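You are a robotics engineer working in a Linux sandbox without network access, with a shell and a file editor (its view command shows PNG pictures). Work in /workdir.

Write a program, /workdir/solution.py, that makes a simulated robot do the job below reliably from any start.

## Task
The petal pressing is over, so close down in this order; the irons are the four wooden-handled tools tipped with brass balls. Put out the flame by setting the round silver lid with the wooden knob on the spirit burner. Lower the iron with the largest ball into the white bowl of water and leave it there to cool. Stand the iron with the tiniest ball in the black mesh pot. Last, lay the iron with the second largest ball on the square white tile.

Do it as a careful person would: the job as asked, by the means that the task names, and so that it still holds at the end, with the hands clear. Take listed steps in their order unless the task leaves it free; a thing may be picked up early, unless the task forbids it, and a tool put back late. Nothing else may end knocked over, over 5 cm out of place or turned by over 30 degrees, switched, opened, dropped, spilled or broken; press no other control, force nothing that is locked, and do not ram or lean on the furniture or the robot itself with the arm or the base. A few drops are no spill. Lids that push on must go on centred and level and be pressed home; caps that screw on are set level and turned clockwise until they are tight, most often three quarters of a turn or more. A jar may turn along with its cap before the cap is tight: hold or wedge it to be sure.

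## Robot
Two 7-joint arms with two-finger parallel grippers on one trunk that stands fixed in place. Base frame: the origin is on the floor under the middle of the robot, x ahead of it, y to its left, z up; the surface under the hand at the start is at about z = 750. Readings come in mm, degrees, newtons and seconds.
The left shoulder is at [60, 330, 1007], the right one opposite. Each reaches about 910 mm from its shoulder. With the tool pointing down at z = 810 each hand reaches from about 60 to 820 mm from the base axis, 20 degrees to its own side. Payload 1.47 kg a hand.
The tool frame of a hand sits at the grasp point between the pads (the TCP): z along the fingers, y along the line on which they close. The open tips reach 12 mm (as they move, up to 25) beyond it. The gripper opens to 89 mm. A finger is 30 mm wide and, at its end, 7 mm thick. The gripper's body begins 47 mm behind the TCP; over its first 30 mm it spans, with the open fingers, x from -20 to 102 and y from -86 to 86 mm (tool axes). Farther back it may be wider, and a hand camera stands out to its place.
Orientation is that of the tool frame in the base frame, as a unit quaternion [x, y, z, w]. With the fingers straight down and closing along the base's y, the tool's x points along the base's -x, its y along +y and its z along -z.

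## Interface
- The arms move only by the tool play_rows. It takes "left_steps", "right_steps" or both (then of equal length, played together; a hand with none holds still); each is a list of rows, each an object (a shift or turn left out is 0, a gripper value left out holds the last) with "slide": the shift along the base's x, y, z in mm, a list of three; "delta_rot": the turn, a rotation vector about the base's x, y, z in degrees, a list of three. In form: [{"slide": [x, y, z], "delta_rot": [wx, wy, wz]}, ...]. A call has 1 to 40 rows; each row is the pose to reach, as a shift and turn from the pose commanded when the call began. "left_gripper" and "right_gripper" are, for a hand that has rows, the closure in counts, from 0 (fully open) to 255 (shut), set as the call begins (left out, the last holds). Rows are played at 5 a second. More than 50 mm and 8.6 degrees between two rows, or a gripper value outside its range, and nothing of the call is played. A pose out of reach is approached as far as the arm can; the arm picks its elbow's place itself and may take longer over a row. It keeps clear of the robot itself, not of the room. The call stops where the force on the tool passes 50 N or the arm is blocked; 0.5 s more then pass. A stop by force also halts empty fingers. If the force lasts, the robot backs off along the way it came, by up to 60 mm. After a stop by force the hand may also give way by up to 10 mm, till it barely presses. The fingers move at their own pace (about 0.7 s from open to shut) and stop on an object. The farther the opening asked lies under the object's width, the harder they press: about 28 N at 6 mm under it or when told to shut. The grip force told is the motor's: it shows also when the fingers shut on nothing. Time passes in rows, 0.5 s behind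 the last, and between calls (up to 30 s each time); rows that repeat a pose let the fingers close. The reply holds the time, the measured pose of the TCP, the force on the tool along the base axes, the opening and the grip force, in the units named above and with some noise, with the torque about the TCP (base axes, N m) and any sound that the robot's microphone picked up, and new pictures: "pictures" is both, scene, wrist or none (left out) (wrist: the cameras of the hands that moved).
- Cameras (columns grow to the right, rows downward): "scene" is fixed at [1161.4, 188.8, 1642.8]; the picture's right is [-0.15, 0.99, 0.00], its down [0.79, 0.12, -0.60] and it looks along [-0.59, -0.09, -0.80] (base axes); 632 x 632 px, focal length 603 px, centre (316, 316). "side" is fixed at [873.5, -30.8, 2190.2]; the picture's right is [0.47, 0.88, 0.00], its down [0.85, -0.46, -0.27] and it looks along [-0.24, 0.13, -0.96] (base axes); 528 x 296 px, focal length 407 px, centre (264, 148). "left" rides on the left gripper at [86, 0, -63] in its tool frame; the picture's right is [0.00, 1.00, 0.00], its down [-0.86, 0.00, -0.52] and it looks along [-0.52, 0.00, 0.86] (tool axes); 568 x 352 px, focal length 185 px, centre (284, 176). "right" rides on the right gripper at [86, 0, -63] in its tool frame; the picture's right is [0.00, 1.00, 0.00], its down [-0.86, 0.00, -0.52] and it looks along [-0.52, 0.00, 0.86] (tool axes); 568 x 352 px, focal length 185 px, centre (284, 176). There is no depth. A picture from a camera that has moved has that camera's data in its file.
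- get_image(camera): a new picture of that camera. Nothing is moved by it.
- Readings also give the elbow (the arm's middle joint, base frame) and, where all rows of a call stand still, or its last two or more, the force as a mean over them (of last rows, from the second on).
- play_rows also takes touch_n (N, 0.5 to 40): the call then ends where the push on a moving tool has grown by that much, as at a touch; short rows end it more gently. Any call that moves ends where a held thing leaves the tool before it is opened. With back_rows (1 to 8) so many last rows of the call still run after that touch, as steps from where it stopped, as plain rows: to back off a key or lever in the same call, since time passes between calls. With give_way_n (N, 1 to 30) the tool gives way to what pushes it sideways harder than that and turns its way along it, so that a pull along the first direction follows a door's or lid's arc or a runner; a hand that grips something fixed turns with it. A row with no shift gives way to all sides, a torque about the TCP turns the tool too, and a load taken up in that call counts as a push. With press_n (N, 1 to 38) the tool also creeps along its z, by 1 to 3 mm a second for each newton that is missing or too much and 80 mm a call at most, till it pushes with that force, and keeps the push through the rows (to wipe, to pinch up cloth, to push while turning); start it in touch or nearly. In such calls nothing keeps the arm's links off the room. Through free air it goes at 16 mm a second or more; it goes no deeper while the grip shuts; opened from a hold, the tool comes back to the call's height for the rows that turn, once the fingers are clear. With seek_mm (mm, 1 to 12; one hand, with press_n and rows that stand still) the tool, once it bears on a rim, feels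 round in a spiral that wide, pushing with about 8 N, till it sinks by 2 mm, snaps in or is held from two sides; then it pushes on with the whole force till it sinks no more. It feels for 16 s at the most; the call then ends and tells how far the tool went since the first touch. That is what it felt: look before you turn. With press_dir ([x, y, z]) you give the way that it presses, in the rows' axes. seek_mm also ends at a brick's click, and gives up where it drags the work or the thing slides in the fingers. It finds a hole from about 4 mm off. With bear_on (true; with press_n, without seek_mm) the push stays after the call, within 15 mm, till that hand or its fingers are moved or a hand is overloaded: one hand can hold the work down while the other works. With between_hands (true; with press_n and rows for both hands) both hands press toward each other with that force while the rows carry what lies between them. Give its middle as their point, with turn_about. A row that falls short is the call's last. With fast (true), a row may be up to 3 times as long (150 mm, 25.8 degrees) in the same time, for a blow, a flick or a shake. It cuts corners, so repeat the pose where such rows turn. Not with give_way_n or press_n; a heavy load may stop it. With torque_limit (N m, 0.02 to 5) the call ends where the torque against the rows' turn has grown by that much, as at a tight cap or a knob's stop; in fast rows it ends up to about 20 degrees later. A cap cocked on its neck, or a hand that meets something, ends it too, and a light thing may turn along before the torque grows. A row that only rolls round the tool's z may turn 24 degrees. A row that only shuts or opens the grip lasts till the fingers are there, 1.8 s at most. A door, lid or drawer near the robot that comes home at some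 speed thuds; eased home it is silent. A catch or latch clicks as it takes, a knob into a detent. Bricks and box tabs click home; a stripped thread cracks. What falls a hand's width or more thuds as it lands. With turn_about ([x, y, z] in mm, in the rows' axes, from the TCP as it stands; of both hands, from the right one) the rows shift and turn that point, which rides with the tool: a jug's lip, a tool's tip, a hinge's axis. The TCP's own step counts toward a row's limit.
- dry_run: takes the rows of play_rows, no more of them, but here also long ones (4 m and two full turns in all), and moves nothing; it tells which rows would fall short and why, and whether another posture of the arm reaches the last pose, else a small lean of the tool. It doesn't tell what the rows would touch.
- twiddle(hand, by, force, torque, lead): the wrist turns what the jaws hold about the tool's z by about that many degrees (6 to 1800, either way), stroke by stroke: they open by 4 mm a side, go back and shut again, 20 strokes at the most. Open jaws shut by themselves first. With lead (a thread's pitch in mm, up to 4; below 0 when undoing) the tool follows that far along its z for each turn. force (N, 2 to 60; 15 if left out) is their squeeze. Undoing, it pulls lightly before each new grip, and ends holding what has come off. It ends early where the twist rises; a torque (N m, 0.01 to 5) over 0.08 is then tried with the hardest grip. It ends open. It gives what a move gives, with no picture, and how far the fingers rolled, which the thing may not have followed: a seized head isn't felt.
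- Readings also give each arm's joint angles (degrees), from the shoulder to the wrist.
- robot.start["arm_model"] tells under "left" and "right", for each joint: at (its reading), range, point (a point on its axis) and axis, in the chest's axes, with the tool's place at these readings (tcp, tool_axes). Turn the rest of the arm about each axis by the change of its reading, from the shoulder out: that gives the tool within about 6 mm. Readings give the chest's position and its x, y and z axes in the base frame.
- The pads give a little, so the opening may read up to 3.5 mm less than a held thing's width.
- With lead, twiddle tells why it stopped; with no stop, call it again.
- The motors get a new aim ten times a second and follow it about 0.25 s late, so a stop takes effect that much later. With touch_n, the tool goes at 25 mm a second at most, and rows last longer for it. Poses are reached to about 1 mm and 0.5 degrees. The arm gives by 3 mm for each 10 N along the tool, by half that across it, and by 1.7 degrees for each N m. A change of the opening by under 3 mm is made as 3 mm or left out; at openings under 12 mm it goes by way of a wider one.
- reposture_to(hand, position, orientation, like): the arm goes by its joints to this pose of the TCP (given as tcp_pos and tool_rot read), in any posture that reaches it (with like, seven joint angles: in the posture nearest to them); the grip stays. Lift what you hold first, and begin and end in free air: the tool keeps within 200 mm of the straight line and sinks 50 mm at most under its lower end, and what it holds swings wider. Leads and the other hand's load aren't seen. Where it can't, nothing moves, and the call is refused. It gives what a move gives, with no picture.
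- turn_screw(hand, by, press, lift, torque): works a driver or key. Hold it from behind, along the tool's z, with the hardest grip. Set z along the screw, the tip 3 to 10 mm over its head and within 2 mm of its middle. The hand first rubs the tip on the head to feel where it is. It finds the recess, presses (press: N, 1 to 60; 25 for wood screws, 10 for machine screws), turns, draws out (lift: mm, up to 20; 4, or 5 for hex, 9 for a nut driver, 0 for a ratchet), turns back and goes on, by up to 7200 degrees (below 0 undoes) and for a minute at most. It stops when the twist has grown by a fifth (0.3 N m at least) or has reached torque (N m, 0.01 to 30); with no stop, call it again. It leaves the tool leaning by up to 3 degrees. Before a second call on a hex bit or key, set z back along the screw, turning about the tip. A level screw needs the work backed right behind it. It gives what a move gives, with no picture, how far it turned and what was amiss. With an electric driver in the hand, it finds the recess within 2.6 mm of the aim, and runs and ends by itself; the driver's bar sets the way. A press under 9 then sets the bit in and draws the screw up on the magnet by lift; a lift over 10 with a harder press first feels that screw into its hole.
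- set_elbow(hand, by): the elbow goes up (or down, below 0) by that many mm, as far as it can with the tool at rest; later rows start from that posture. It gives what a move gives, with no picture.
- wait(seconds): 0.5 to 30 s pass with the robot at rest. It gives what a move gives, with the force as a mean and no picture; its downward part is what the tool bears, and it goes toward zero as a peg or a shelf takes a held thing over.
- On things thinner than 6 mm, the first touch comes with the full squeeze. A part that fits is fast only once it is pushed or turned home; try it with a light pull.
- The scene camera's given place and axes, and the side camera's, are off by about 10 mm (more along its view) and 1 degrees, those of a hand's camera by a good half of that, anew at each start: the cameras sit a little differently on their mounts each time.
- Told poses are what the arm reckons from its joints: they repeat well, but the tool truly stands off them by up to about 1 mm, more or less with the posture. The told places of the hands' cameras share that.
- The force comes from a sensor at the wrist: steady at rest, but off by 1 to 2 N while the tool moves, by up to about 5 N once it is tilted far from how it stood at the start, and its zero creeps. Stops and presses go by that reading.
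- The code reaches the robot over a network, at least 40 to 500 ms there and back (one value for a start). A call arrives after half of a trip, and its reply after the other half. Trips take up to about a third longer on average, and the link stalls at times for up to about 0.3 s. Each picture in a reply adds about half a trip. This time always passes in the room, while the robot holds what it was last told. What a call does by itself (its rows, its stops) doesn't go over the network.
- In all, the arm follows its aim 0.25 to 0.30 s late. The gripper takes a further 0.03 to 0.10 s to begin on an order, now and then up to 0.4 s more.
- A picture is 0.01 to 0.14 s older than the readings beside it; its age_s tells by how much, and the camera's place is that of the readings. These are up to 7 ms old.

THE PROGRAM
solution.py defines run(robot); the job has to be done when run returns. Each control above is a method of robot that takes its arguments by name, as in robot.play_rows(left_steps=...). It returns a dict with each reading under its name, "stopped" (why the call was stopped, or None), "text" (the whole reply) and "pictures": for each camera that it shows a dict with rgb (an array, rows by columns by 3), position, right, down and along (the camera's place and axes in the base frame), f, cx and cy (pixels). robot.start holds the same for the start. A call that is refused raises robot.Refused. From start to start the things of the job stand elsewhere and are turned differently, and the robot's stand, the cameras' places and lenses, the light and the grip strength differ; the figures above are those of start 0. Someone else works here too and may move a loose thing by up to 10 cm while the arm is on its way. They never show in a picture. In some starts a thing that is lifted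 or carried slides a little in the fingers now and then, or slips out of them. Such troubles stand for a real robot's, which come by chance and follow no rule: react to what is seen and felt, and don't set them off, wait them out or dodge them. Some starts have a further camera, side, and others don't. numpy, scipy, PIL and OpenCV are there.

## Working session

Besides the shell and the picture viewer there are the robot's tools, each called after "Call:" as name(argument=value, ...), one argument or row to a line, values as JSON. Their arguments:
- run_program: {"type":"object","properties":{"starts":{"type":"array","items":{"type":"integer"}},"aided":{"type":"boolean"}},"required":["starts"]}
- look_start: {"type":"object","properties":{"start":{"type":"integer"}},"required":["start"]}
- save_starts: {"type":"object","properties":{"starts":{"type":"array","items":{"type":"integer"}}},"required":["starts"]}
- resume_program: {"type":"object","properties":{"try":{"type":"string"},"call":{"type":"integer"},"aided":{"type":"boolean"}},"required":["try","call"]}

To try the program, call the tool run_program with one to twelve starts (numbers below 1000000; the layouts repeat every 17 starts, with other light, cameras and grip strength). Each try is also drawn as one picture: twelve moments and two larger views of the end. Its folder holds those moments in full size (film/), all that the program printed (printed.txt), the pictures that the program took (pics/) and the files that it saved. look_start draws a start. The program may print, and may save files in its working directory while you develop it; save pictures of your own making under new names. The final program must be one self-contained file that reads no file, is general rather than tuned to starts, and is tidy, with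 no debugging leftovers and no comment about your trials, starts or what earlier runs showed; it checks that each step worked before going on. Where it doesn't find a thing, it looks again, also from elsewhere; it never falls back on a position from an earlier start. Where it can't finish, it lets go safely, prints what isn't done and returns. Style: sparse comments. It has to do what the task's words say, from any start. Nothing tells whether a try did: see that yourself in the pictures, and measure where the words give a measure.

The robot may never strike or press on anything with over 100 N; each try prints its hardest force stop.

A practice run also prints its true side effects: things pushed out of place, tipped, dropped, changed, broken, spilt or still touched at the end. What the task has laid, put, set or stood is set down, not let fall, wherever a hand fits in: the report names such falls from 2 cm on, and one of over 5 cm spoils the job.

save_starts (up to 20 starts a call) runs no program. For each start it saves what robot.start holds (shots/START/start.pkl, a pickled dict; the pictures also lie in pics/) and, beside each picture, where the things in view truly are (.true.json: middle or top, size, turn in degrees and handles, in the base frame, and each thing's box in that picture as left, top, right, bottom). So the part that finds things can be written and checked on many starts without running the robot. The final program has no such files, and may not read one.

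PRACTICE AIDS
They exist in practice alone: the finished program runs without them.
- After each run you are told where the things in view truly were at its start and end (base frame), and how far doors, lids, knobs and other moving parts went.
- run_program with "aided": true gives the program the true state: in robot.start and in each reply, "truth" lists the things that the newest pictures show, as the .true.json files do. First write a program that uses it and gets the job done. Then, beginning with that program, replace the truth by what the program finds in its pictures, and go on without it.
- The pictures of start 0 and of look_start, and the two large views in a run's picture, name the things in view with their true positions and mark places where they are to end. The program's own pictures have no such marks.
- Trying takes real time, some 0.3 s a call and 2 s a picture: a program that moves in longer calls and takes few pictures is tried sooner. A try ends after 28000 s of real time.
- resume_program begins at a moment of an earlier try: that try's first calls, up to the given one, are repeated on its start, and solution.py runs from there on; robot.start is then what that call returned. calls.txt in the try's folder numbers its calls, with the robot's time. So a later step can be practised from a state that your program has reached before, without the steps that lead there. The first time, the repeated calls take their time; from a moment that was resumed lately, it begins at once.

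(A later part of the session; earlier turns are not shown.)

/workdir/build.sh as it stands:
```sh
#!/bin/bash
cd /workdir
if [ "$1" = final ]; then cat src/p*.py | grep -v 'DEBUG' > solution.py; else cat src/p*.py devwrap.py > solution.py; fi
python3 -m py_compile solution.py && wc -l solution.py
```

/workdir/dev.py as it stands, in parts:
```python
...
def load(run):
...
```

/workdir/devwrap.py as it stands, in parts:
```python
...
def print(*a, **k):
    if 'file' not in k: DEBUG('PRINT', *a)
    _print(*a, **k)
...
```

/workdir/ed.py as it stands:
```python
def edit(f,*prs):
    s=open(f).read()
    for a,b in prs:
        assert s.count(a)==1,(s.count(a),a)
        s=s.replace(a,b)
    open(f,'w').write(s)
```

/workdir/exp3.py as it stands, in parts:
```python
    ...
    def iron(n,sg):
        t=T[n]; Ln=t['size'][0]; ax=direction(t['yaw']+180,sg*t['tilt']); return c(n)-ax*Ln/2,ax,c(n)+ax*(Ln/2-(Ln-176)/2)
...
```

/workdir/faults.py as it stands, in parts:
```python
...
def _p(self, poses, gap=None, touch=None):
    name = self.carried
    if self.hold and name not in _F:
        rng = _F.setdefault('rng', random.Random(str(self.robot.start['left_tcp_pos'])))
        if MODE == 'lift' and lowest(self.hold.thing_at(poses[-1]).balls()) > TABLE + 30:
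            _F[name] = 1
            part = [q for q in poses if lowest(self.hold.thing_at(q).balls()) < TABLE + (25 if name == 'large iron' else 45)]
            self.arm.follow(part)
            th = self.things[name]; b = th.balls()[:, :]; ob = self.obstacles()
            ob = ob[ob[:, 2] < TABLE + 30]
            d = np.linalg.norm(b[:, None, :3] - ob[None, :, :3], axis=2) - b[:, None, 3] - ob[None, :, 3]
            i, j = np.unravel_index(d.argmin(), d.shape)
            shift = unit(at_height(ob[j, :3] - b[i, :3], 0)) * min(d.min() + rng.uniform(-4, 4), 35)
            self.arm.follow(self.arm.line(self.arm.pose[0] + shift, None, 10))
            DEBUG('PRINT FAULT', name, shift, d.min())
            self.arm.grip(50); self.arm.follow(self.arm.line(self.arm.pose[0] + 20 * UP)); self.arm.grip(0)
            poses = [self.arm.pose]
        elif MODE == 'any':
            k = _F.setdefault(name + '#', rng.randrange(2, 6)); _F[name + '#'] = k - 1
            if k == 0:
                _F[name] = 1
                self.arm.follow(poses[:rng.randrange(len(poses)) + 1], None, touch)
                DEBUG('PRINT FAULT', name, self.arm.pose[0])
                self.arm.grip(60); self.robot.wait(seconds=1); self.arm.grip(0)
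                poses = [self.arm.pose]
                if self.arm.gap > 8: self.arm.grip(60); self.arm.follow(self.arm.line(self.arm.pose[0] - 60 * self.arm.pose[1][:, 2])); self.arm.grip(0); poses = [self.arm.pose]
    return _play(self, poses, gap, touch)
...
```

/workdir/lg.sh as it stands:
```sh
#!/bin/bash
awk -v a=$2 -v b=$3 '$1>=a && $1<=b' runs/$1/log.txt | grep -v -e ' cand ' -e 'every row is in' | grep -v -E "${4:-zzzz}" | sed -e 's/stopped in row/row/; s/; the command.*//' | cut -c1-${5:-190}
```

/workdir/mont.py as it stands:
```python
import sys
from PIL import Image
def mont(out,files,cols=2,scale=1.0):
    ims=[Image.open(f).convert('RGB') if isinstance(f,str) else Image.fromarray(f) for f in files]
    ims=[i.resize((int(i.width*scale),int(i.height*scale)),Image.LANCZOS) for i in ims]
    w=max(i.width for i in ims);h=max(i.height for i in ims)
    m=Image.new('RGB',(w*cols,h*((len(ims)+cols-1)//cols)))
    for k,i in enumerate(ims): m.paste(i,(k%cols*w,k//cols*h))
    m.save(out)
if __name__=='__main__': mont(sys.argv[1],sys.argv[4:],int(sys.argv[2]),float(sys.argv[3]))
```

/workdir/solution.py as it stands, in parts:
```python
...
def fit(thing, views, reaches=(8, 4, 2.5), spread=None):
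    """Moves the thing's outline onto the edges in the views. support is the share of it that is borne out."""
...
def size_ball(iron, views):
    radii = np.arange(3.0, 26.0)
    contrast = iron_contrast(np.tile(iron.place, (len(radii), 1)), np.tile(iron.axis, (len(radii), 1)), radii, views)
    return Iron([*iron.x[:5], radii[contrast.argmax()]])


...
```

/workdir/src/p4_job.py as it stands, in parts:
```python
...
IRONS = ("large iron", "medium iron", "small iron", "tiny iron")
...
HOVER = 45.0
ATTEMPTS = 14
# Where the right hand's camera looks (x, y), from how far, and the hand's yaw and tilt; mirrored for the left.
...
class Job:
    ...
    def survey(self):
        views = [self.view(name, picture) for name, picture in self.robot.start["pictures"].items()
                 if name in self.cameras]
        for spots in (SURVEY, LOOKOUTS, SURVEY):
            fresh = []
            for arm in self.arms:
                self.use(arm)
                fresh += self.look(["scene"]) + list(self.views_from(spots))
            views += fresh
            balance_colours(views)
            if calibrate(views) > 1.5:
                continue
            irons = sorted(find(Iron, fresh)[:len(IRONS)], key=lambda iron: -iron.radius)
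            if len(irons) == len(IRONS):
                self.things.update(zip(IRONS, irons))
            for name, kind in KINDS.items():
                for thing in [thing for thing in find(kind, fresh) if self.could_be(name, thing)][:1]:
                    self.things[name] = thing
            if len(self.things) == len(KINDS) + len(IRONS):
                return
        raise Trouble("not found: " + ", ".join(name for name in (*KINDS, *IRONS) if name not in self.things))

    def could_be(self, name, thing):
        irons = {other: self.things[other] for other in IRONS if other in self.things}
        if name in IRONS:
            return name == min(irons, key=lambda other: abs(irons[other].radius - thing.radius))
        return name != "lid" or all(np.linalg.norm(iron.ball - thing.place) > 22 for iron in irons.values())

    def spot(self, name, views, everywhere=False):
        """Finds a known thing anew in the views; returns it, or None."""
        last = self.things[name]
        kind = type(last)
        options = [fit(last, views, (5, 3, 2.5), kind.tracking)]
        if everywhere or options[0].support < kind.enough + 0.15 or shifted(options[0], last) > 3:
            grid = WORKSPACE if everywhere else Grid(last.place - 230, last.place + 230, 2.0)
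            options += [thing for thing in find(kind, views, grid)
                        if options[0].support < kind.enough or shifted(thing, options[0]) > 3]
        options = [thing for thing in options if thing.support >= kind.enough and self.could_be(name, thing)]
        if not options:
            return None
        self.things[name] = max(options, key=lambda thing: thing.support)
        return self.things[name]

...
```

```bash
cd /workdir && python3 - <<'E'
from ed import edit
edit('src/p4_job.py',("""    def could_be(self, name, thing):
        irons = {other: self.things[other] for other in IRONS if other in self.things}
        if name in IRONS:
            return name == min(irons, key=lambda other: abs(irons[other].radius - thing.radius))
        return name != "lid" or all(np.linalg.norm(iron.ball - thing.place) > 22 for iron in irons.values())
""","""    def could_be(self, name, thing, views):
        \"\"\"Tells the irons apart by their balls, and the lid's knob from those.\"\"\"
        irons = [self.things[other] for other in IRONS if other in self.things]
        if name in IRONS:
            radius = fit(size_ball(thing, views), views, (3, 2.5)).radius
            nearest = min(abs(iron.radius - radius) for iron in irons)
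            return max(radius, thing.radius) > 3 and abs(self.things[name].radius - radius) < nearest + 1.2
        return name != "lid" or all(np.linalg.norm(iron.ball - thing.place) > 22 for iron in irons)
"""),
("if self.could_be(name, thing)][:1]:","if self.could_be(name, thing, fresh)][:1]:"),
("and self.could_be(name, thing)]","and self.could_be(name, thing, views)]"),
("ATTEMPTS = 14","ATTEMPTS = 12"))
E
./build.sh; (echo "MODE='any'"; cat faults.py) >> solution.py; python3 -m py_compile solution.py
```

```text
1613 solution.py
```

Call:
run_program(
  starts=[32,33,34,35],
  aided=true,
)

```text
start 32: the program crashed; ended at 64 s after 51 calls; force stops 0; side effects: snuffer is still touched; picture: runs/011_start32/film.png
truly, at the start (base frame, mm): snuffer lid middle [372.0, -19.0, 769.0], turned 93.0 degrees; spirit burner middle [440.0, -237.0, 776.0], turned 113.0 degrees; large ball iron middle [319.0, -143.0, 770.0], turned 130.0 degrees; water bowl middle [524.0, -58.0, 778.0], turned 93.0 degrees; tiny ball iron middle [288.0, 159.0, 763.0], turned 92.0 degrees; pen pot middle [850.0, -21.0, 799.0], turned 129.0 degrees; medium ball iron middle [341.0, 153.0, 764.0], turned 93.0 degrees; ceramic tile top [490.0, 141.0, 758.0], turned 93.0 degrees; dial middle [376.0, 311.0, 798.0], turned to 0.0 degrees (shut 0.0, open 355.0); ceramic tile middle [490.0, 141.0, 754.0], turned 93.0 degrees; kitchen timer middle [376.0, 311.0, 767.0], turned 93.0 degrees; silk petal middle [519.0, -281.0, 757.0], its own corners [[540.0, -295.0, 758.0], [542.0, -269.0, 757.0], [501.0, -264.0, 757.0], [504.0, -311.0, 760.0]], 100% lying open; glass board middle [417.0, -363.0, 753.0], turned 93.0 degrees; sponge middle [478.0, 306.0, 766.0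]; silk petal middle [522.0, -313.0, 756.0], its own corners [[541.0, -328.0, 756.0], [542.0, -294.0, 756.0], [510.0, -296.0, 757.0], [497.0, -330.0, 757.0]], 100% lying open; silk petal middle [380.0, -459.0, 798.0], its own corners [[403.0, -478.0, 797.0], [401.0, -435.0, 799.0], [365.0, -424.0, 801.0], [363.0, -489.0, 797.0]], 100% lying open
truly, at the end (base frame, mm): snuffer lid middle [405.0, -148.0, 857.0], turned 92.0 degrees; spirit burner middle [440.0, -237.0, 776.0], turned 113.0 degrees; large ball iron middle [319.0, -143.0, 770.0], turned 130.0 degrees; water bowl middle [524.0, -58.0, 778.0], turned 93.0 degrees; tiny ball iron middle [288.0, 159.0, 763.0], turned 92.0 degrees; pen pot middle [850.0, -21.0, 799.0], turned 129.0 degrees; medium ball iron middle [341.0, 153.0, 764.0], turned 93.0 degrees; ceramic tile top [490.0, 141.0, 758.0], turned 93.0 degrees; silk petal middle [519.0, -281.0, 757.0], its own corners [[540.0, -295.0, 758.0], [542.0, -269.0, 757.0], [501.0, -264.0, 757.0], [504.0, -311.0, 760.0]], 100% lying open; silk petal middle [522.0, -313.0, 756.0], its own corners [[541.0, -328.0, 756.0], [542.0, -294.0, 756.0], [510.0, -296.0, 757.0], [497.0, -330.0, 757.0]], 100% lying open; small ball iron middle [581.0, -235.0, 763.0], turned 98.0 degrees; glass board middle [417.0, -363.0, 753.0], turned 93.0 degrees; silk petal middle [548.0, -322.0, 759.0], its own corners [[565.0, -341.0, 757.0], [568.0, -303.0, 757.0], [524.0, -312.0, 761.0], [534.0, -341.0, 757.0]], 100% lying open; silk petal middle [550.0, -326.0, 756.0], its own corners [[568.0, -346.0, 756.0], [569.0, -303.0, 756.0], [528.0, -307.0, 757.0], [530.0, -345.0, 756.0]], 100% lying open; silk petal middle [512.0, -393.0, 758.0], its own corners [[529.0, -414.0, 758.0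], [525.0, -371.0, 759.0], [480.0, -385.0, 757.0], [495.0, -416.0, 757.0]], 100% lying open; silk petal middle [485.0, -411.0, 757.0], its own corners [[504.0, -430.0, 758.0], [497.0, -389.0, 758.0], [466.0, -389.0, 758.0], [466.0, -440.0, 756.0]], 100% lying open
truly, parts that move: dial turns from 0 (shut) to 355 (open) degrees: 0 at the start, 0 to 0 on the way, 0 at the end; lighter trigger slides from 0 (shut) to 8 (open) mm: -0 at the start, -0 to -0 on the way, -0 at the end
Traceback (most recent call last):
  File "solution.py", line 1611, in run
    try: _run(_Proxy(robot))
         ~~~~^^^^^^^^^^^^^^^
  File "solution.py", line 1534, in run
    part()
    ~~~~^^
  File "solution.py", line 1524, in close_down
    self.attempt("lid", "burner", self.cover_burner, self.is_on_burner)
    ~~~~~~~~~~~~^^^^^^^^^^^^^^^^^^^^^^^^^^^^^^^^^^^^^^^^^^^^^^^^^^^^^^^
  File "solution.py", line 1509, in attempt
    move(name)
    ~~~~^^^^^^
  File "solution.py", line 1308, in cover_burner
    self.bring_over("burner", lambda: self.lid_pose(95 * sideways + 55 * UP))
    ~~~~~~~~~~~~~~~^^^^^^^^^^^^^^^^^^^^^^^^^^^^^^^^^^^^^^^^^^^^^^^^^^^^^^^^^^
  File "solution.py", line 1215, in bring_over
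    self.travel(*pose, but=[name])
    ~~~~~~~~~~~^^^^^^^^^^^^^^^^^^^
  File "solution.py", line 1081, in travel
    self.play(down)
    ~~~~~~~~~^^^^^^
  File "solution.py", line 1640, in _p
    self.arm.follow(poses[:rng.randrange(len(poses)) + 1], None, touch)
                           ~~~~~~~~~~~~~^^^^^^^^^^^^
ValueError: empty range for randrange()

start 33: the program ran to its end; ended at 708 s after 799 calls; force stops 0; side effects: none; picture: runs/011_start33/film.png
truly, at the start (base frame, mm): snuffer lid middle [347.0, 61.0, 769.0], turned 89.0 degrees; spirit burner middle [401.0, -160.0, 776.0], turned 109.0 degrees; large ball iron middle [286.0, -58.0, 770.0], turned 127.0 degrees; water bowl middle [496.0, 14.0, 778.0], turned 89.0 degrees; tiny ball iron middle [273.0, 245.0, 763.0], turned 88.0 degrees; pen pot middle [902.0, 40.0, 799.0], turned -173.0 degrees; medium ball iron middle [327.0, 235.0, 764.0], turned 90.0 degrees; ceramic tile top [475.0, 214.0, 758.0], turned 89.0 degrees; dial middle [371.0, 391.0, 798.0], turned to 0.0 degrees (shut 0.0, open 355.0); ceramic tile middle [475.0, 214.0, 754.0], turned 89.0 degrees; kitchen timer middle [371.0, 391.0, 767.0], turned 89.0 degrees; sponge middle [472.0, 379.0, 766.0]; lighter trigger middle [604.0, 174.0, 760.0], slid to -0.0 (shut 0.0, open 8.0); long lighter middle [613.0, 159.0, 760.0], turned 89.0 degrees; silk petal middle [477.0, -209.0, 757.0], its own corners [[497.0, -224.0, 758.0], [501.0, -198.0, 757.0], [460.0, -191.0, 757.0], [460.0, -237.0, 760.0]], 100% lying open; silk petal middle [479.0, -241.0, 756.0], its own corners [[497.0, -257.0, 756.0], [499.0, -223.0, 756.0], [467.0, -223.0, 757.0], [452.0, -256.0, 757.0]], 100% lying open
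truly, at the end (base frame, mm): snuffer lid middle [398.0, -160.0, 801.0], turned 96.0 degrees; spirit burner middle [401.0, -159.0, 776.0], turned 110.0 degrees; large ball iron middle [306.0, -71.0, 767.0], turned -180.0 degrees; water bowl middle [496.0, 13.0, 778.0], turned 89.0 degrees; tiny ball iron middle [273.0, 245.0, 763.0], turned 88.0 degrees; pen pot middle [902.0, 40.0, 799.0], turned -173.0 degrees; medium ball iron middle [327.0, 235.0, 764.0], turned 90.0 degrees; ceramic tile top [475.0, 214.0, 758.0], turned 89.0 degrees; dial middle [371.0, 391.0, 798.0], turned to 0.0 degrees (shut 0.0, open 355.0); silk petal middle [328.0, -378.0, 798.0], its own corners [[349.0, -398.0, 797.0], [350.0, -355.0, 799.0], [315.0, -342.0, 801.0], [308.0, -407.0, 797.0]], 100% lying open; kitchen timer middle [371.0, 391.0, 767.0], turned 89.0 degrees; pressing cushion middle [313.0, -351.0, 775.0]; cupped petal middle [341.0, -569.0, 762.0], its own corners [[366.0, -586.0, 765.0], [360.0, -539.0, 764.0], [318.0, -558.0, 762.0], [317.0, -579.0, 772.0]], 96% lying open; sponge middle [472.0, 379.0, 766.0]; cupped petal middle [362.0, -575.0, 757.0], its own corners [[377.0, -593.0, 762.0], [375.0, -541.0, 766.0], [343.0, -559.0, 756.0], [339.0, -595.0, 759.0]], 100% lying open; cupped petal middle [358.0, -583.0, 757.0], its own corners [[373.0, -603.0, 766.0], [382.0, -550.0, 768.0], [341.0, -566.0, 754.0], [338.0, -598.0, 761.0]], 100% lying open
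truly, parts that move: dial turns from 0 (shut) to 355 (open) degrees: 0 at the start, 0 to 0 on the way, 0 at the end; lighter trigger slides from 0 (shut) to 8 (open) mm: -0 at the start, -0 to -0 on the way, -0 at the end
lid on the burner: the lid slipped out of the fingers
largest iron into the bowl: the large iron slipped out of the fingers
largest iron into the bowl: the large iron slipped out of the fingers
largest iron into the bowl: the arm fell short
largest iron into the bowl: no grip on the large iron
largest iron into the bowl: no grip on the large iron
largest iron into the bowl: no grip on the large iron
largest iron into the bowl: no grip on the large iron
largest iron into the bowl: no grip on the large iron
largest iron into the bowl: no grip on the large iron
largest iron into the bowl: no grip on the large iron
largest iron into the bowl: no grip on the large iron
largest iron into the bowl: no grip on the large iron
giving up on the large iron
Not done: largest iron into the bowl; tiniest iron into the pot; second largest iron onto the tile

start 34: the program crashed; ended at 152 s after 124 calls; force stops 0; side effects: ball iron tiny is still touched; ball iron large was dropped, not set down; picture: runs/011_start34/film.png
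truly, at the start (base frame, mm): snuffer lid middle [370.0, 79.0, 769.0], turned 94.0 degrees; spirit burner middle [444.0, -136.0, 776.0], turned 114.0 degrees; large ball iron middle [321.0, -46.0, 770.0], turned 132.0 degrees; water bowl middle [523.0, 46.0, 778.0], turned 94.0 degrees; tiny ball iron middle [279.0, 255.0, 763.0], turned 94.0 degrees; pen pot middle [919.0, 210.0, 799.0], turned -167.0 degrees; medium ball iron middle [333.0, 250.0, 764.0], turned 95.0 degrees; ceramic tile top [482.0, 243.0, 758.0], turned 94.0 degrees; silk petal middle [525.0, -178.0, 757.0], its own corners [[546.0, -190.0, 758.0], [548.0, -165.0, 757.0], [507.0, -161.0, 757.0], [511.0, -208.0, 760.0]], 100% lying open; silk petal middle [529.0, -209.0, 756.0], its own corners [[549.0, -224.0, 756.0], [548.0, -190.0, 756.0], [516.0, -192.0, 757.0], [505.0, -227.0, 757.0]], 100% lying open; small ball iron middle [585.0, -130.0, 763.0], turned 100.0 degrees; silk petal middle [555.0, -218.0, 759.0], its own corners [[573.0, -236.0, 757.0], [575.0, -198.0, 757.0], [531.0, -209.0, 761.0], [542.0, -237.0, 757.0]], 100% lying open; dial middle [362.0, 410.0, 798.0], turned to 0.0 degrees (shut 0.0, open 355.0); glass board middle [426.0, -262.0, 753.0], turned 94.0 degrees; silk petal middle [558.0, -222.0, 756.0], its own corners [[576.0, -241.0, 756.0], [576.0, -198.0, 756.0], [535.0, -204.0, 757.0], [539.0, -241.0, 756.0]], 100% lying open; silk petal middle [521.0, -290.0, 758.0], its own corners [[539.0, -310.0, 758.0], [534.0, -267.0, 759.0], [490.0, -283.0, 757.0], [506.0, -313.0, 757.0]], 100% lying open
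truly, at the end (base frame, mm): snuffer lid middle [444.0, -137.0, 801.0], turned 98.0 degrees; spirit burner middle [444.0, -136.0, 776.0], turned 114.0 degrees; large ball iron middle [456.0, 11.0, 824.0], turned -152.0 degrees; water bowl middle [523.0, 46.0, 778.0], turned 94.0 degrees; tiny ball iron middle [922.0, 229.0, 962.0], turned 84.0 degrees; pen pot middle [919.0, 210.0, 799.0], turned -167.0 degrees; medium ball iron middle [333.0, 250.0, 764.0], turned 95.0 degrees; ceramic tile top [482.0, 243.0, 758.0], turned 94.0 degrees; silk petal middle [392.0, -360.0, 798.0], its own corners [[415.0, -378.0, 797.0], [412.0, -335.0, 799.0], [376.0, -326.0, 801.0], [376.0, -391.0, 797.0]], 100% lying open; pressing cushion middle [375.0, -334.0, 775.0]; cupped petal middle [423.0, -549.0, 762.0], its own corners [[450.0, -564.0, 765.0], [440.0, -518.0, 764.0], [400.0, -540.0, 762.0], [401.0, -561.0, 772.0]], 96% lying open; cupped petal middle [445.0, -552.0, 757.0], its own corners [[462.0, -569.0, 762.0], [455.0, -518.0, 766.0], [425.0, -538.0, 756.0], [425.0, -575.0, 759.0]], 100% lying open; cupped petal middle [436.0, -567.0, 758.0], its own corners [[446.0, -584.0, 770.0], [456.0, -548.0, 758.0], [419.0, -555.0, 756.0], [430.0, -590.0, 766.0]], 99% lying open; cupped petal middle [442.0, -561.0, 757.0], its own corners [[458.0, -580.0, 766.0], [463.0, -526.0, 768.0], [423.0, -545.0, 754.0], [424.0, -578.0, 761.0]], 100% lying open; cupped petal middle [441.0, -568.0, 759.0], its own corners [[450.0, -595.0, 771.0], [455.0, -537.0, 760.0], [422.0, -554.0, 754.0], [430.0, -588.0, 765.0]], 100% lying open; long lighter middle [625.0, 202.0, 760.0], turned 94.0 degrees
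truly, parts that move: dial turns from 0 (shut) to 355 (open) degrees: 0 at the start, 0 to 0 on the way, 0 at the end; lighter trigger slides from 0 (shut) to 8 (open) mm: -0 at the start, -0 to -0 on the way, -0 at the end
lid on the burner: the lid slipped out of the fingers
largest iron into the bowl: the large iron slipped out of the fingers
Traceback (most recent call last):
  File "solution.py", line 1611, in run
    try: _run(_Proxy(robot))
         ~~~~^^^^^^^^^^^^^^^
  File "solution.py", line 1534, in run
    part()
    ~~~~^^
  File "solution.py", line 1526, in close_down
    self.attempt("tiny iron", "pot", self.stand_in_pot, self.is_in_pot)
    ~~~~~~~~~~~~^^^^^^^^^^^^^^^^^^^^^^^^^^^^^^^^^^^^^^^^^^^^^^^^^^^^^^^
  File "solution.py", line 1509, in attempt
    move(name)
    ~~~~^^^^^^
  File "solution.py", line 1450, in stand_in_pot
    self.bring_over("pot", self.pose_over_pot)
    ~~~~~~~~~~~~~~~^^^^^^^^^^^^^^^^^^^^^^^^^^^
  File "solution.py", line 1215, in bring_over
    self.travel(*pose, but=[name])
    ~~~~~~~~~~~^^^^^^^^^^^^^^^^^^^
  File "solution.py", line 1081, in travel
    self.play(down)
    ~~~~~~~~~^^^^^^
  File "solution.py", line 1640, in _p
    self.arm.follow(poses[:rng.randrange(len(poses)) + 1], None, touch)
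                           ~~~~~~~~~~~~~^^^^^^^^^^^^
ValueError: empty range for randrange()

start 35: the program crashed; ended at 120 s after 91 calls; force stops 0; side effects: ball iron large is still touched; picture: runs/011_start35/film.png
truly, at the start (base frame, mm): snuffer lid middle [357.0, -18.0, 769.0], turned 95.0 degrees; spirit burner middle [434.0, -233.0, 776.0], turned 115.0 degrees; large ball iron middle [310.0, -144.0, 770.0], turned 133.0 degrees; water bowl middle [510.0, -50.0, 778.0], turned 95.0 degrees; tiny ball iron middle [264.0, 156.0, 763.0], turned 94.0 degrees; pen pot middle [801.0, 167.0, 799.0], turned -17.0 degrees; medium ball iron middle [318.0, 152.0, 764.0], turned 96.0 degrees; ceramic tile top [468.0, 147.0, 758.0], turned 95.0 degrees; dial middle [345.0, 312.0, 798.0], turned to 0.0 degrees (shut 0.0, open 355.0); ceramic tile middle [468.0, 147.0, 754.0], turned 95.0 degrees; sponge middle [448.0, 311.0, 766.0]; kitchen timer middle [345.0, 312.0, 767.0], turned 95.0 degrees; lighter trigger middle [601.0, 121.0, 760.0], slid to -0.0 (shut 0.0, open 8.0); long lighter middle [611.0, 107.0, 760.0], turned 95.0 degrees; silk petal middle [515.0, -274.0, 757.0], its own corners [[537.0, -286.0, 758.0], [538.0, -260.0, 757.0], [497.0, -257.0, 757.0], [502.0, -303.0, 760.0]], 100% lying open; small ball iron middle [575.0, -225.0, 763.0], turned 100.0 degrees
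truly, at the end (base frame, mm): snuffer lid middle [434.0, -230.0, 801.0], turned 99.0 degrees; spirit burner middle [434.0, -233.0, 776.0], turned 115.0 degrees; large ball iron middle [454.0, -81.0, 897.0], turned -150.0 degrees; water bowl middle [510.0, -50.0, 778.0], turned 95.0 degrees; tiny ball iron middle [264.0, 156.0, 763.0], turned 94.0 degrees; pen pot middle [801.0, 167.0, 799.0], turned -17.0 degrees; medium ball iron middle [318.0, 152.0, 764.0], turned 96.0 degrees; ceramic tile top [468.0, 147.0, 758.0], turned 95.0 degrees; silk petal middle [515.0, -274.0, 757.0], its own corners [[537.0, -286.0, 758.0], [538.0, -260.0, 757.0], [497.0, -257.0, 757.0], [502.0, -303.0, 760.0]], 100% lying open; small ball iron middle [575.0, -225.0, 763.0], turned 100.0 degrees; silk petal middle [520.0, -305.0, 756.0], its own corners [[540.0, -319.0, 756.0], [539.0, -285.0, 756.0], [507.0, -288.0, 757.0], [495.0, -323.0, 757.0]], 100% lying open; ceramic tile middle [468.0, 147.0, 754.0], turned 95.0 degrees; silk petal middle [546.0, -313.0, 759.0], its own corners [[564.0, -331.0, 757.0], [566.0, -293.0, 757.0], [522.0, -304.0, 761.0], [533.0, -332.0, 757.0]], 100% lying open; silk petal middle [549.0, -317.0, 756.0], its own corners [[568.0, -336.0, 756.0], [567.0, -293.0, 756.0], [526.0, -299.0, 757.0], [530.0, -336.0, 756.0]], 100% lying open; glass board middle [418.0, -359.0, 753.0], turned 95.0 degrees; lighter trigger middle [601.0, 121.0, 760.0], slid to -0.0 (shut 0.0, open 8.0)
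truly, parts that move: dial turns from 0 (shut) to 355 (open) degrees: 0 at the start, 0 to 0 on the way, 0 at the end; lighter trigger slides from 0 (shut) to 8 (open) mm: -0 at the start, -0 to -0 on the way, -0 at the end
lid on the burner: the lid slipped out of the fingers
Traceback (most recent call last):
  File "solution.py", line 1611, in run
    try: _run(_Proxy(robot))
         ~~~~^^^^^^^^^^^^^^^
  File "solution.py", line 1534, in run
    part()
    ~~~~^^
  File "solution.py", line 1525, in close_down
    self.attempt("large iron", "bowl", self.quench, self.is_in_bowl)
    ~~~~~~~~~~~~^^^^^^^^^^^^^^^^^^^^^^^^^^^^^^^^^^^^^^^^^^^^^^^^^^^^
  File "solution.py", line 1509, in attempt
    move(name)
    ~~~~^^^^^^
  File "solution.py", line 1373, in quench
    self.bring_over("bowl", lambda: self.quench_pose(self.hold, self.quench_yaw(), 68))
    ~~~~~~~~~~~~~~~^^^^^^^^^^^^^^^^^^^^^^^^^^^^^^^^^^^^^^^^^^^^^^^^^^^^^^^^^^^^^^^^^^^^
  File "solution.py", line 1215, in bring_over
    self.travel(*pose, but=[name])
    ~~~~~~~~~~~^^^^^^^^^^^^^^^^^^^
  File "solution.py", line 1081, in travel
    self.play(down)
    ~~~~~~~~~^^^^^^
  File "solution.py", line 1640, in _p
    self.arm.follow(poses[:rng.randrange(len(poses)) + 1], None, touch)
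                           ~~~~~~~~~~~~~^^^^^^^^^^^^
ValueError: empty range for randrange()
```

```bash
cd /workdir && sed -i "s/elif MODE == 'any':/elif MODE == 'any' and poses:/" faults.py && grep -E 'FAULT|PRINT' runs/011_start33/log.txt | head -8 | cut -c1-120; t=$(grep 'large iron slipped' runs/011_start33/log.txt | head -1| cut -d' ' -f1); ./lg.sh 011_start33 $t $(python3 -c "print($t+75)") 'spot (bowl|pot|tile|small|burner|medium|tiny)|put_back|park' 185 | sed 's/_p<//; s/<quench//; s/ F \[[^]]*\]//'
```

```text
72.7 PRINT FAULT lid [ 396.9 -163.3  832. ]
81.9 PRINT lid on the burner: the lid slipped out of the fingers
103.9 PRINT largest iron into the bowl: the large iron slipped out of the fingers
125.0 PRINT FAULT large iron [364.  -30.4 921.3]
130.2 PRINT largest iron into the bowl: the large iron slipped out of the fingers
178.8 PRINT largest iron into the bowl: the arm fell short
258.3 PRINT largest iron into the bowl: no grip on the large iron
312.8 PRINT largest iron into the bowl: no grip on the large iron
103.9 REL large iron lift_iron [22.7 -0.4 21.8] [-47.  -15.1 141.5] at [283.0, -31.0, 770.0]
103.9   mv lift_iron r 8 [284.1, -56.5, 917.7] gap 0.0 21.6 [ 55 -16   2 142 -11  58 115] row 6 (right hand): the held thing left the tool
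103.9 PRINT largest iron into the bowl: the large iron slipped out of the fingers
106.3 spot large iron [36, 37, 38] [278.4 -24.6 770.3 303.9   3.9  18.4] sup 0.98 seen 2.0 MOVED 49 ERR [ 0.3 -0.9  0.9] true [283. -31. 770.] 124.0 23
110.2   mv travel<grasp r 6 [267.2, -8.4, 836.2] gap 45.9 0.2 [ 55  -1   6 141 -13  45 127]  
111.0   mv travel<grasp r 1 [267.8, -8.1, 822.7] gap 45.9 0.0 [ 55   1   6 142 -13  43 127]  
111.0 spot large iron [39, 40] [278.5 -23.9 770.4 304.    4.2  18.6] sup 1.00 seen 1.6 ERR [ 0.5 -0.3  1.1] true [283. -31. 770.] 124.0 23
112.2   mv grasp r 1 [266.9, -8.1, 813.9] gap 45.9 0.0 [ 55   2   6 142 -14  41 128]  
114.3   mv grasp r 5 [267.6, -7.4, 778.0] gap 45.9 0.0 [ 55   8   5 142 -17  35 131]  
114.3 at grasp False [277.8 -22.5 770.2 304.    4.5  18.5] 0.9473684210526315 1.6918373113880611
115.7   mv grip<grasp r 2 [267.6, -7.3, 778.1] gap 25.7 28.2 [ 55   8   6 142 -17  35 131]  
118.7 REL large iron lift_iron [26.9 -0.4 13.1] [22.4 -0.6 22.3] at [297.0, -50.0, 840.0]
118.7   mv lift_iron r 12 [282.1, -28.9, 858.2] gap 25.7 27.9 [ 53  -6   5 142 -11  48 122]  
120.9   mv lift_iron r 8 [282.1, -28.7, 934.0] gap 25.7 27.9 [ 53 -13   6 136  -9  61 118]  
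120.9 hold [290.4 -41.3 914.1 -56.  -38.8  18.6] [291.2 -43.  920.3 -55.4 -37.2  18.6] 0.8518518518518519 1.08
120.9 held large iron 43 SLID 8.3 ERR [-1.7  1.1 -1.2] true [297. -50. 916.] 124.0 44
125.0   mv travel<bring_over r 13 [364.0, -30.4, 921.3] gap 25.7 27.4 [ 52  -9  -5 136  -9  48  57]  
125.0 PRINT FAULT large iron [364.  -30.4 921.3]
126.3 REL large iron grip<travel<bring_over [22.2  0.  22.5] [-74.7  43.1 144.9] at [307.0, -69.0, 767.0]
126.3   mv grip<travel<bring_over r 2 [363.9, -30.7, 921.0] gap 59.9 0.0 [ 52  -9  -5 136  -9  48  56]  
128.0 WAIT travel<bring_over r 0 [364.0, -30.7, 921.0] gap 59.9 0.0 [ 52  -9  -5 136  -9  48  56]  
129.4   mv grip<travel<bring_over r 2 [364.0, -30.7, 921.0] gap 0.0 20.7 [ 52  -9  -5 136  -9  48  56]  
130.2   mv travel<bring_over r 1 [364.0, -30.7, 921.0] gap 0.0 20.3 [ 52  -9  -5 136  -9  48  56]  
130.2 PRINT largest iron into the bowl: the large iron slipped out of the fingers
132.6 in bowl [560.6 -49.  828.7 126.6 -42.6  18.6] [518.    8.4 763. ] 0.25396825396825395 1.26
135.2   mv travel<aim<confirm r 7 [438.8, 10.5, 988.6] gap 88.8 0.1 [ 47  -8   2 131 -42  37  75]  
135.2 in bowl [561.  -50.1 829.  126.1 -42.1  18.6] [518.5   8.1 763.9] 0.16 2.0
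139.8 REPOSTURE_TO reposture<swing_toward<travel<aim<confirm r 0 [479.5, -41.1, 997.1] gap 88.8 0.0 [ 30  -8  -3 130  40  39 -73]  
140.6   mv travel<aim<confirm r 1 [479.2, -41.3, 987.9] gap 88.8 0.2 [ 31  -7  -3 131  41  38 -75]  
140.6 in bowl [561.3 -50.7 829.4 124.8 -41.3  18.6] [519.6   9.2 765.4] 0.2463768115942029 1.38
140.6 spot large iron [54, 55, 56] [295.2 -70.  765.5  -1.    2.2  18.2] sup 0.98 seen 1.0 MOVED 94 ERR [-3.1 -1.1 -1.2] true [307. -69. 767.] 179.0 47
150.4 REPOSTURE_TO reposture<swing_toward<travel<grasp l 0 [274.3, -70.1, 993.9] gap 88.8 0.0 [ 61  -7   5 122 -10  61  69]  
152.9   mv travel<grasp l 7 [275.2, -68.5, 835.6] gap 46.4 0.1 [ 59   6   6 135 -16  36  76]  
153.7   mv travel<grasp l 1 [274.9, -70.1, 823.6] gap 46.4 0.1 [ 59   8   5 135 -18  34  78]  
153.7 spot large iron [57, 58] [296.1 -68.4 766.8  -1.3   2.3  18.4] sup 0.99 seen 1.4 ERR [-2.1  0.4  0.2] true [307. -69. 767.] 179.0 47
154.9   mv grasp l 1 [276.1, -68.2, 813.5] gap 46.4 0.2 [ 59   9   5 135 -18  32  78]  
157.4   mv grasp l 5 [275.7, -68.3, 781.3] gap 46.4 0.2 [ 63  14   0 136 -20  26  79] row 5 (left hand): TOUCH
157.4 at grasp True [296.  -68.3 766.7  -1.2   2.5  18.4] 0.9743589743589743 0.48853502168843893
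158.8   mv grip<grasp l 2 [276.4, -67.5, 781.4] gap 60.5 0.1 [ 63  14   0 136 -20  26  80]  
160.6   mv grasp l 6 [275.9, -68.0, 826.4] gap 60.5 0.1 [ 63   7   1 135 -16  34  76]  
160.6 spot large iron [60, 61] [296.2 -68.5 767.2  -1.3   2.3  18.5] sup 0.99 seen 1.5 ERR [-1.9  0.2  0.5] true [307. -69. 767.] 179.0 47
162.3   mv travel<grasp l 1 [275.9, -68.0, 823.2] gap 46.4 0.1 [ 63   8   1 135 -17  34  76]  
162.3 spot large iron [62, 63] [295.8 -68.4 767.1  -1.4   2.4  18.5] sup 1.00 seen 1.4 ERR [-2.3  0.4  0.5] true [307. -69. 767.] 179.0 47
163.6   mv grasp l 1 [276.4, -67.7, 813.4] gap 46.4 0.0 [ 62   9   1 136 -17  31  76]  
166.0   mv grasp l 5 [275.4, -68.5, 781.5] gap 46.4 0.1 [ 63  14   0 136 -20  26  80] row 5 (left hand): TOUCH
166.0 at grasp True [295.8 -68.4 766.9  -1.3   2.7  18.4] 0.9487179487179487 0.7469134956596585
167.4   mv grip<grasp l 2 [275.4, -68.6, 781.5] gap 60.5 0.1 [ 63  14   0 136 -20  26  80]  
169.2   mv grasp l 6 [275.8, -67.8, 825.9] gap 60.5 0.2 [ 62   7   2 136 -16  33  76]  
169.2 spot large iron [65, 66] [296.  -68.5 767.2  -1.4   2.3  18.4] sup 1.00 seen 1.5 ERR [-2.1  0.2  0.5] true [307. -69. 767.] 179.0 47
170.5   mv travel<grasp l 1 [275.5, -68.5, 823.8] gap 46.4 0.1 [ 62   8   2 135 -17  34  76]  
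170.5 spot large iron [67, 68] [296.  -68.4 767.2  -1.3   2.4  18.5] sup 0.99 seen 1.4 ERR [-2.1  0.4  0.6] true [307. -69. 767.] 179.0 47
171.9   mv grasp l 1 [275.7, -67.2, 812.6] gap 46.4 0.1 [ 62   9   2 136 -17  32  77]  
174.1   mv grasp l 5 [276.8, -69.3, 781.3] gap 46.4 0.3 [ 63  14   1 136 -21  27  80]  
174.1 at grasp False [296.2 -68.2 767.1  -1.2   2.7  18.5] 1.0 0.6637620958446961
175.6   mv grip<grasp l 2 [276.5, -71.9, 783.3] gap 25.9 27.6 [ 62  14   1 136 -20  27  80]  
178.8 REL large iron lift_iron [27.3 -0.6 20.4] [22.9 -0.7 28.5] at [329.0, -69.0, 830.0]
178.8   mv lift_iron l 12 [301.5, -69.2, 854.1] gap 25.7 28.0 [ 60   6   2 131 -14  39  71]  
178.8 PRINT largest iron into the bowl: the arm fell short
```

```bash
cd /workdir && ./lg.sh 011_start33 178.9 232 'spot (bowl|pot|tile|small|burner|medium|tiny)|park' 185 | sed 's/_p<//; s/<quench//'; python3 - <<'E'
import pickle,cv2
from mont import mont
S=pickle.load(open('runs/011_start33/shots.pkl','rb'))['shots']
idx=[i for i,s in enumerate(S) if s['tag']=='quench/grasp']; print([(i,S[i]['cam'],S[i]['state']['t']) for i in idx[:9]])
mont('v/a.png',[cv2.imdecode(S[i]['rgb'],1) for i in (59,idx[6],60,idx[6]+1)],2,1)
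E
```

```text
180.1   mv travel<lay_iron<put_back l 2 [277.0, -71.5, 858.1] F [0.2, -0.4, -3.0] gap 25.7 27.3 [ 60   4   3 133 -11  40  71]  
181.3 REL large iron travel<lay_iron<put_back [23.3 -0.2 28.6] [25.6 -0.2 24.8] at [306.0, -73.0, 807.0]
181.3   mv travel<lay_iron<put_back l 2 [277.1, -72.8, 827.9] F [-0.9, 0.7, 0.9] gap 25.9 28.1 [ 61   8   3 133 -14  36  74]  
183.7 REL large iron lay_iron<put_back [25.6 -0.2 24.8] [27.7 -0.3 19.6] at [307.0, -72.0, 770.0]
183.7   mv lay_iron<put_back l 7 [277.0, -71.7, 785.8] F [0.0, -0.3, -0.5] gap 25.9 28.1 [ 60  14   3 134 -15  29  75]  
184.8   mv lay_iron<put_back l 2 [277.8, -71.7, 786.3] F [-0.3, 1.2, -0.6] gap 25.9 27.7 [ 60  14   3 134 -15  29  75]  
186.5   mv lay_iron<put_back l 8 [277.0, -71.6, 782.8] F [0.5, 1.2, 2.0] gap 25.9 27.7 [ 60  14   3 135 -16  28  76] row 6 (left hand): TOUCH
187.7   mv grip<let_go<lay_iron<put_back l 2 [277.4, -72.1, 782.4] F [-0.1, -0.5, 0.1] gap 31.3 0.0 [ 60  14   3 134 -15  28  75]  
188.9   mv grip<let_go<lay_iron<put_back l 2 [277.3, -72.1, 782.3] F [0.0, -0.5, 0.1] gap 42.4 0.1 [ 60  14   3 134 -15  28  75]  
191.2   mv let_go<lay_iron<put_back l 8 [277.5, -71.8, 853.3] F [0.1, -0.6, -0.1] gap 42.4 0.0 [ 59   5   5 133 -11  39  70]  
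191.9   mv put_back l 1 [277.5, -71.7, 852.9] F [0.0, -0.4, -0.1] gap 42.4 0.0 [ 59   5   5 133 -11  39  70]  
193.5   mv grip<put_back l 2 [277.5, -71.7, 852.9] F [0.1, -0.5, 0.0] gap 88.8 0.0 [ 59   5   5 133 -11  39  70]  
193.5 spot large iron [70, 71, 72] [296.4 -71.2 766.8   0.    1.4  18.5] sup 0.95 seen 1.7 MOVED 6 ERR [-0.6 -0.2 -0. ] true [306. -71. 767.] -180.0 44
206.7 REPOSTURE_TO reposture<swing_toward<travel<grasp r 0 [276.8, -70.9, 994.0] F [-0.1, 0.3, 0.0] gap 88.8 0.2 [ 52 -32   2 143  -8  63  57]  
209.2   mv travel<grasp r 7 [275.9, -71.4, 835.6] F [0.2, 0.0, -0.2] gap 45.6 0.1 [ 48 -16   6 160 -13  31  64]  
210.0   mv travel<grasp r 1 [276.3, -71.1, 823.4] F [0.0, 0.1, 0.4] gap 45.6 0.1 [ 47 -13   7 160 -14  28  66]  
210.0 spot large iron [73, 74] [296.6 -70.9 766.9   0.1   2.2  18.6] sup 0.96 seen 1.4 ERR [-0.5  0.1  0.2] true [306. -71. 767.] -180.0 44
211.2   mv grasp r 1 [276.2, -70.9, 812.9] F [-0.3, 0.0, -0.1] gap 45.6 0.1 [ 46 -11   7 160 -16  26  66]  
213.5   mv grasp r 5 [276.7, -70.6, 781.9] F [-0.6, 0.1, 0.6] gap 45.6 0.1 [ 43  -4   8 160 -22  19  71] row 5 (right hand): TOUCH
213.5 at grasp True [296.1 -71.  766.8   0.2   2.6  18.6] 0.9743589743589743 0.8181115701524573
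214.9   mv grip<grasp r 2 [276.9, -70.6, 781.9] F [0.0, 0.2, -0.1] gap 59.7 0.0 [ 43  -4   8 160 -22  19  71]  
216.7   mv grasp r 6 [276.9, -70.8, 827.2] F [0.3, 0.0, 0.3] gap 59.7 0.0 [ 46 -14   7 160 -12  29  63]  
216.7 spot large iron [76, 77] [296.4 -71.2 767.1   0.2   2.6  18.6] sup 0.97 seen 1.5 ERR [-0.6 -0.2  0.5] true [306. -71. 767.] -180.0 44
218.5   mv travel<grasp r 1 [276.1, -71.6, 822.5] F [0.0, 0.0, -0.1] gap 45.6 0.0 [ 46 -13   8 160 -14  28  65]  
218.5 spot large iron [78, 79] [296.6 -70.9 767.2   0.1   2.6  18.5] sup 0.96 seen 1.4 ERR [-0.5  0.1  0.6] true [306. -71. 767.] -180.0 44
219.8   mv grasp r 1 [276.0, -71.4, 814.0] F [0.1, 0.2, -0.1] gap 45.6 0.1 [ 45 -12   8 160 -15  26  66]  
222.2   mv grasp r 5 [276.8, -70.3, 781.4] F [-0.8, 0.1, 1.1] gap 45.6 0.5 [ 42  -4  10 160 -23  19  72] row 5 (right hand): TOUCH
222.2 at grasp True [295.7 -70.8 767.2   0.2   2.8  18.5] 0.9743589743589743 1.0294663086326965
223.5   mv grip<grasp r 2 [276.9, -70.3, 781.4] F [-0.3, -0.1, 0.0] gap 59.7 0.1 [ 42  -4   9 160 -23  19  72]  
225.3   mv grasp r 6 [277.0, -70.2, 826.2] F [-0.1, 0.4, -0.3] gap 59.7 0.0 [ 45 -14   8 160 -13  29  64]  
225.3 spot large iron [81, 82] [296.4 -71.  767.4   0.2   2.6  18.5] sup 0.97 seen 1.5 ERR [-0.7  0.   0.8] true [306. -71. 767.] -180.0 44
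227.1   mv travel<grasp r 1 [275.9, -71.3, 824.1] F [0.0, 0.2, 0.0] gap 45.6 0.1 [ 45 -14   8 160 -13  28  64]  
227.1 spot large iron [83, 84] [296.3 -70.9 767.3   0.2   2.9  18.4] sup 0.97 seen 1.4 ERR [-0.8  0.1  0.8] true [306. -71. 767.] -180.0 44
228.3   mv grasp r 1 [276.7, -70.5, 812.8] F [0.0, 0.0, 0.0] gap 45.6 0.1 [ 44 -11   9 160 -15  25  66]  
230.6   mv grasp r 5 [275.8, -71.1, 781.6] F [-0.5, 0.4, 1.3] gap 45.6 0.2 [ 41  -4  10 160 -22  19  71] row 5 (right hand): TOUCH
230.6 at grasp True [295.9 -70.7 767.4   0.2   2.9  18.5] 0.9743589743589743 0.48745535078267366
232.0   mv grip<grasp r 2 [275.8, -71.2, 781.6] F [0.3, 0.1, 0.0] gap 59.7 0.1 [ 41  -4  10 161 -22  19  71]  
[(35, 'right', 97.7), (41, 'right', 114.3), (59, 'left', 157.4), (64, 'left', 166.0), (69, 'left', 174.1), (75, 'right', 213.5), (80, 'right', 222.2), (85, 'right', 230.6), (90, 'right', 238.5)]
```

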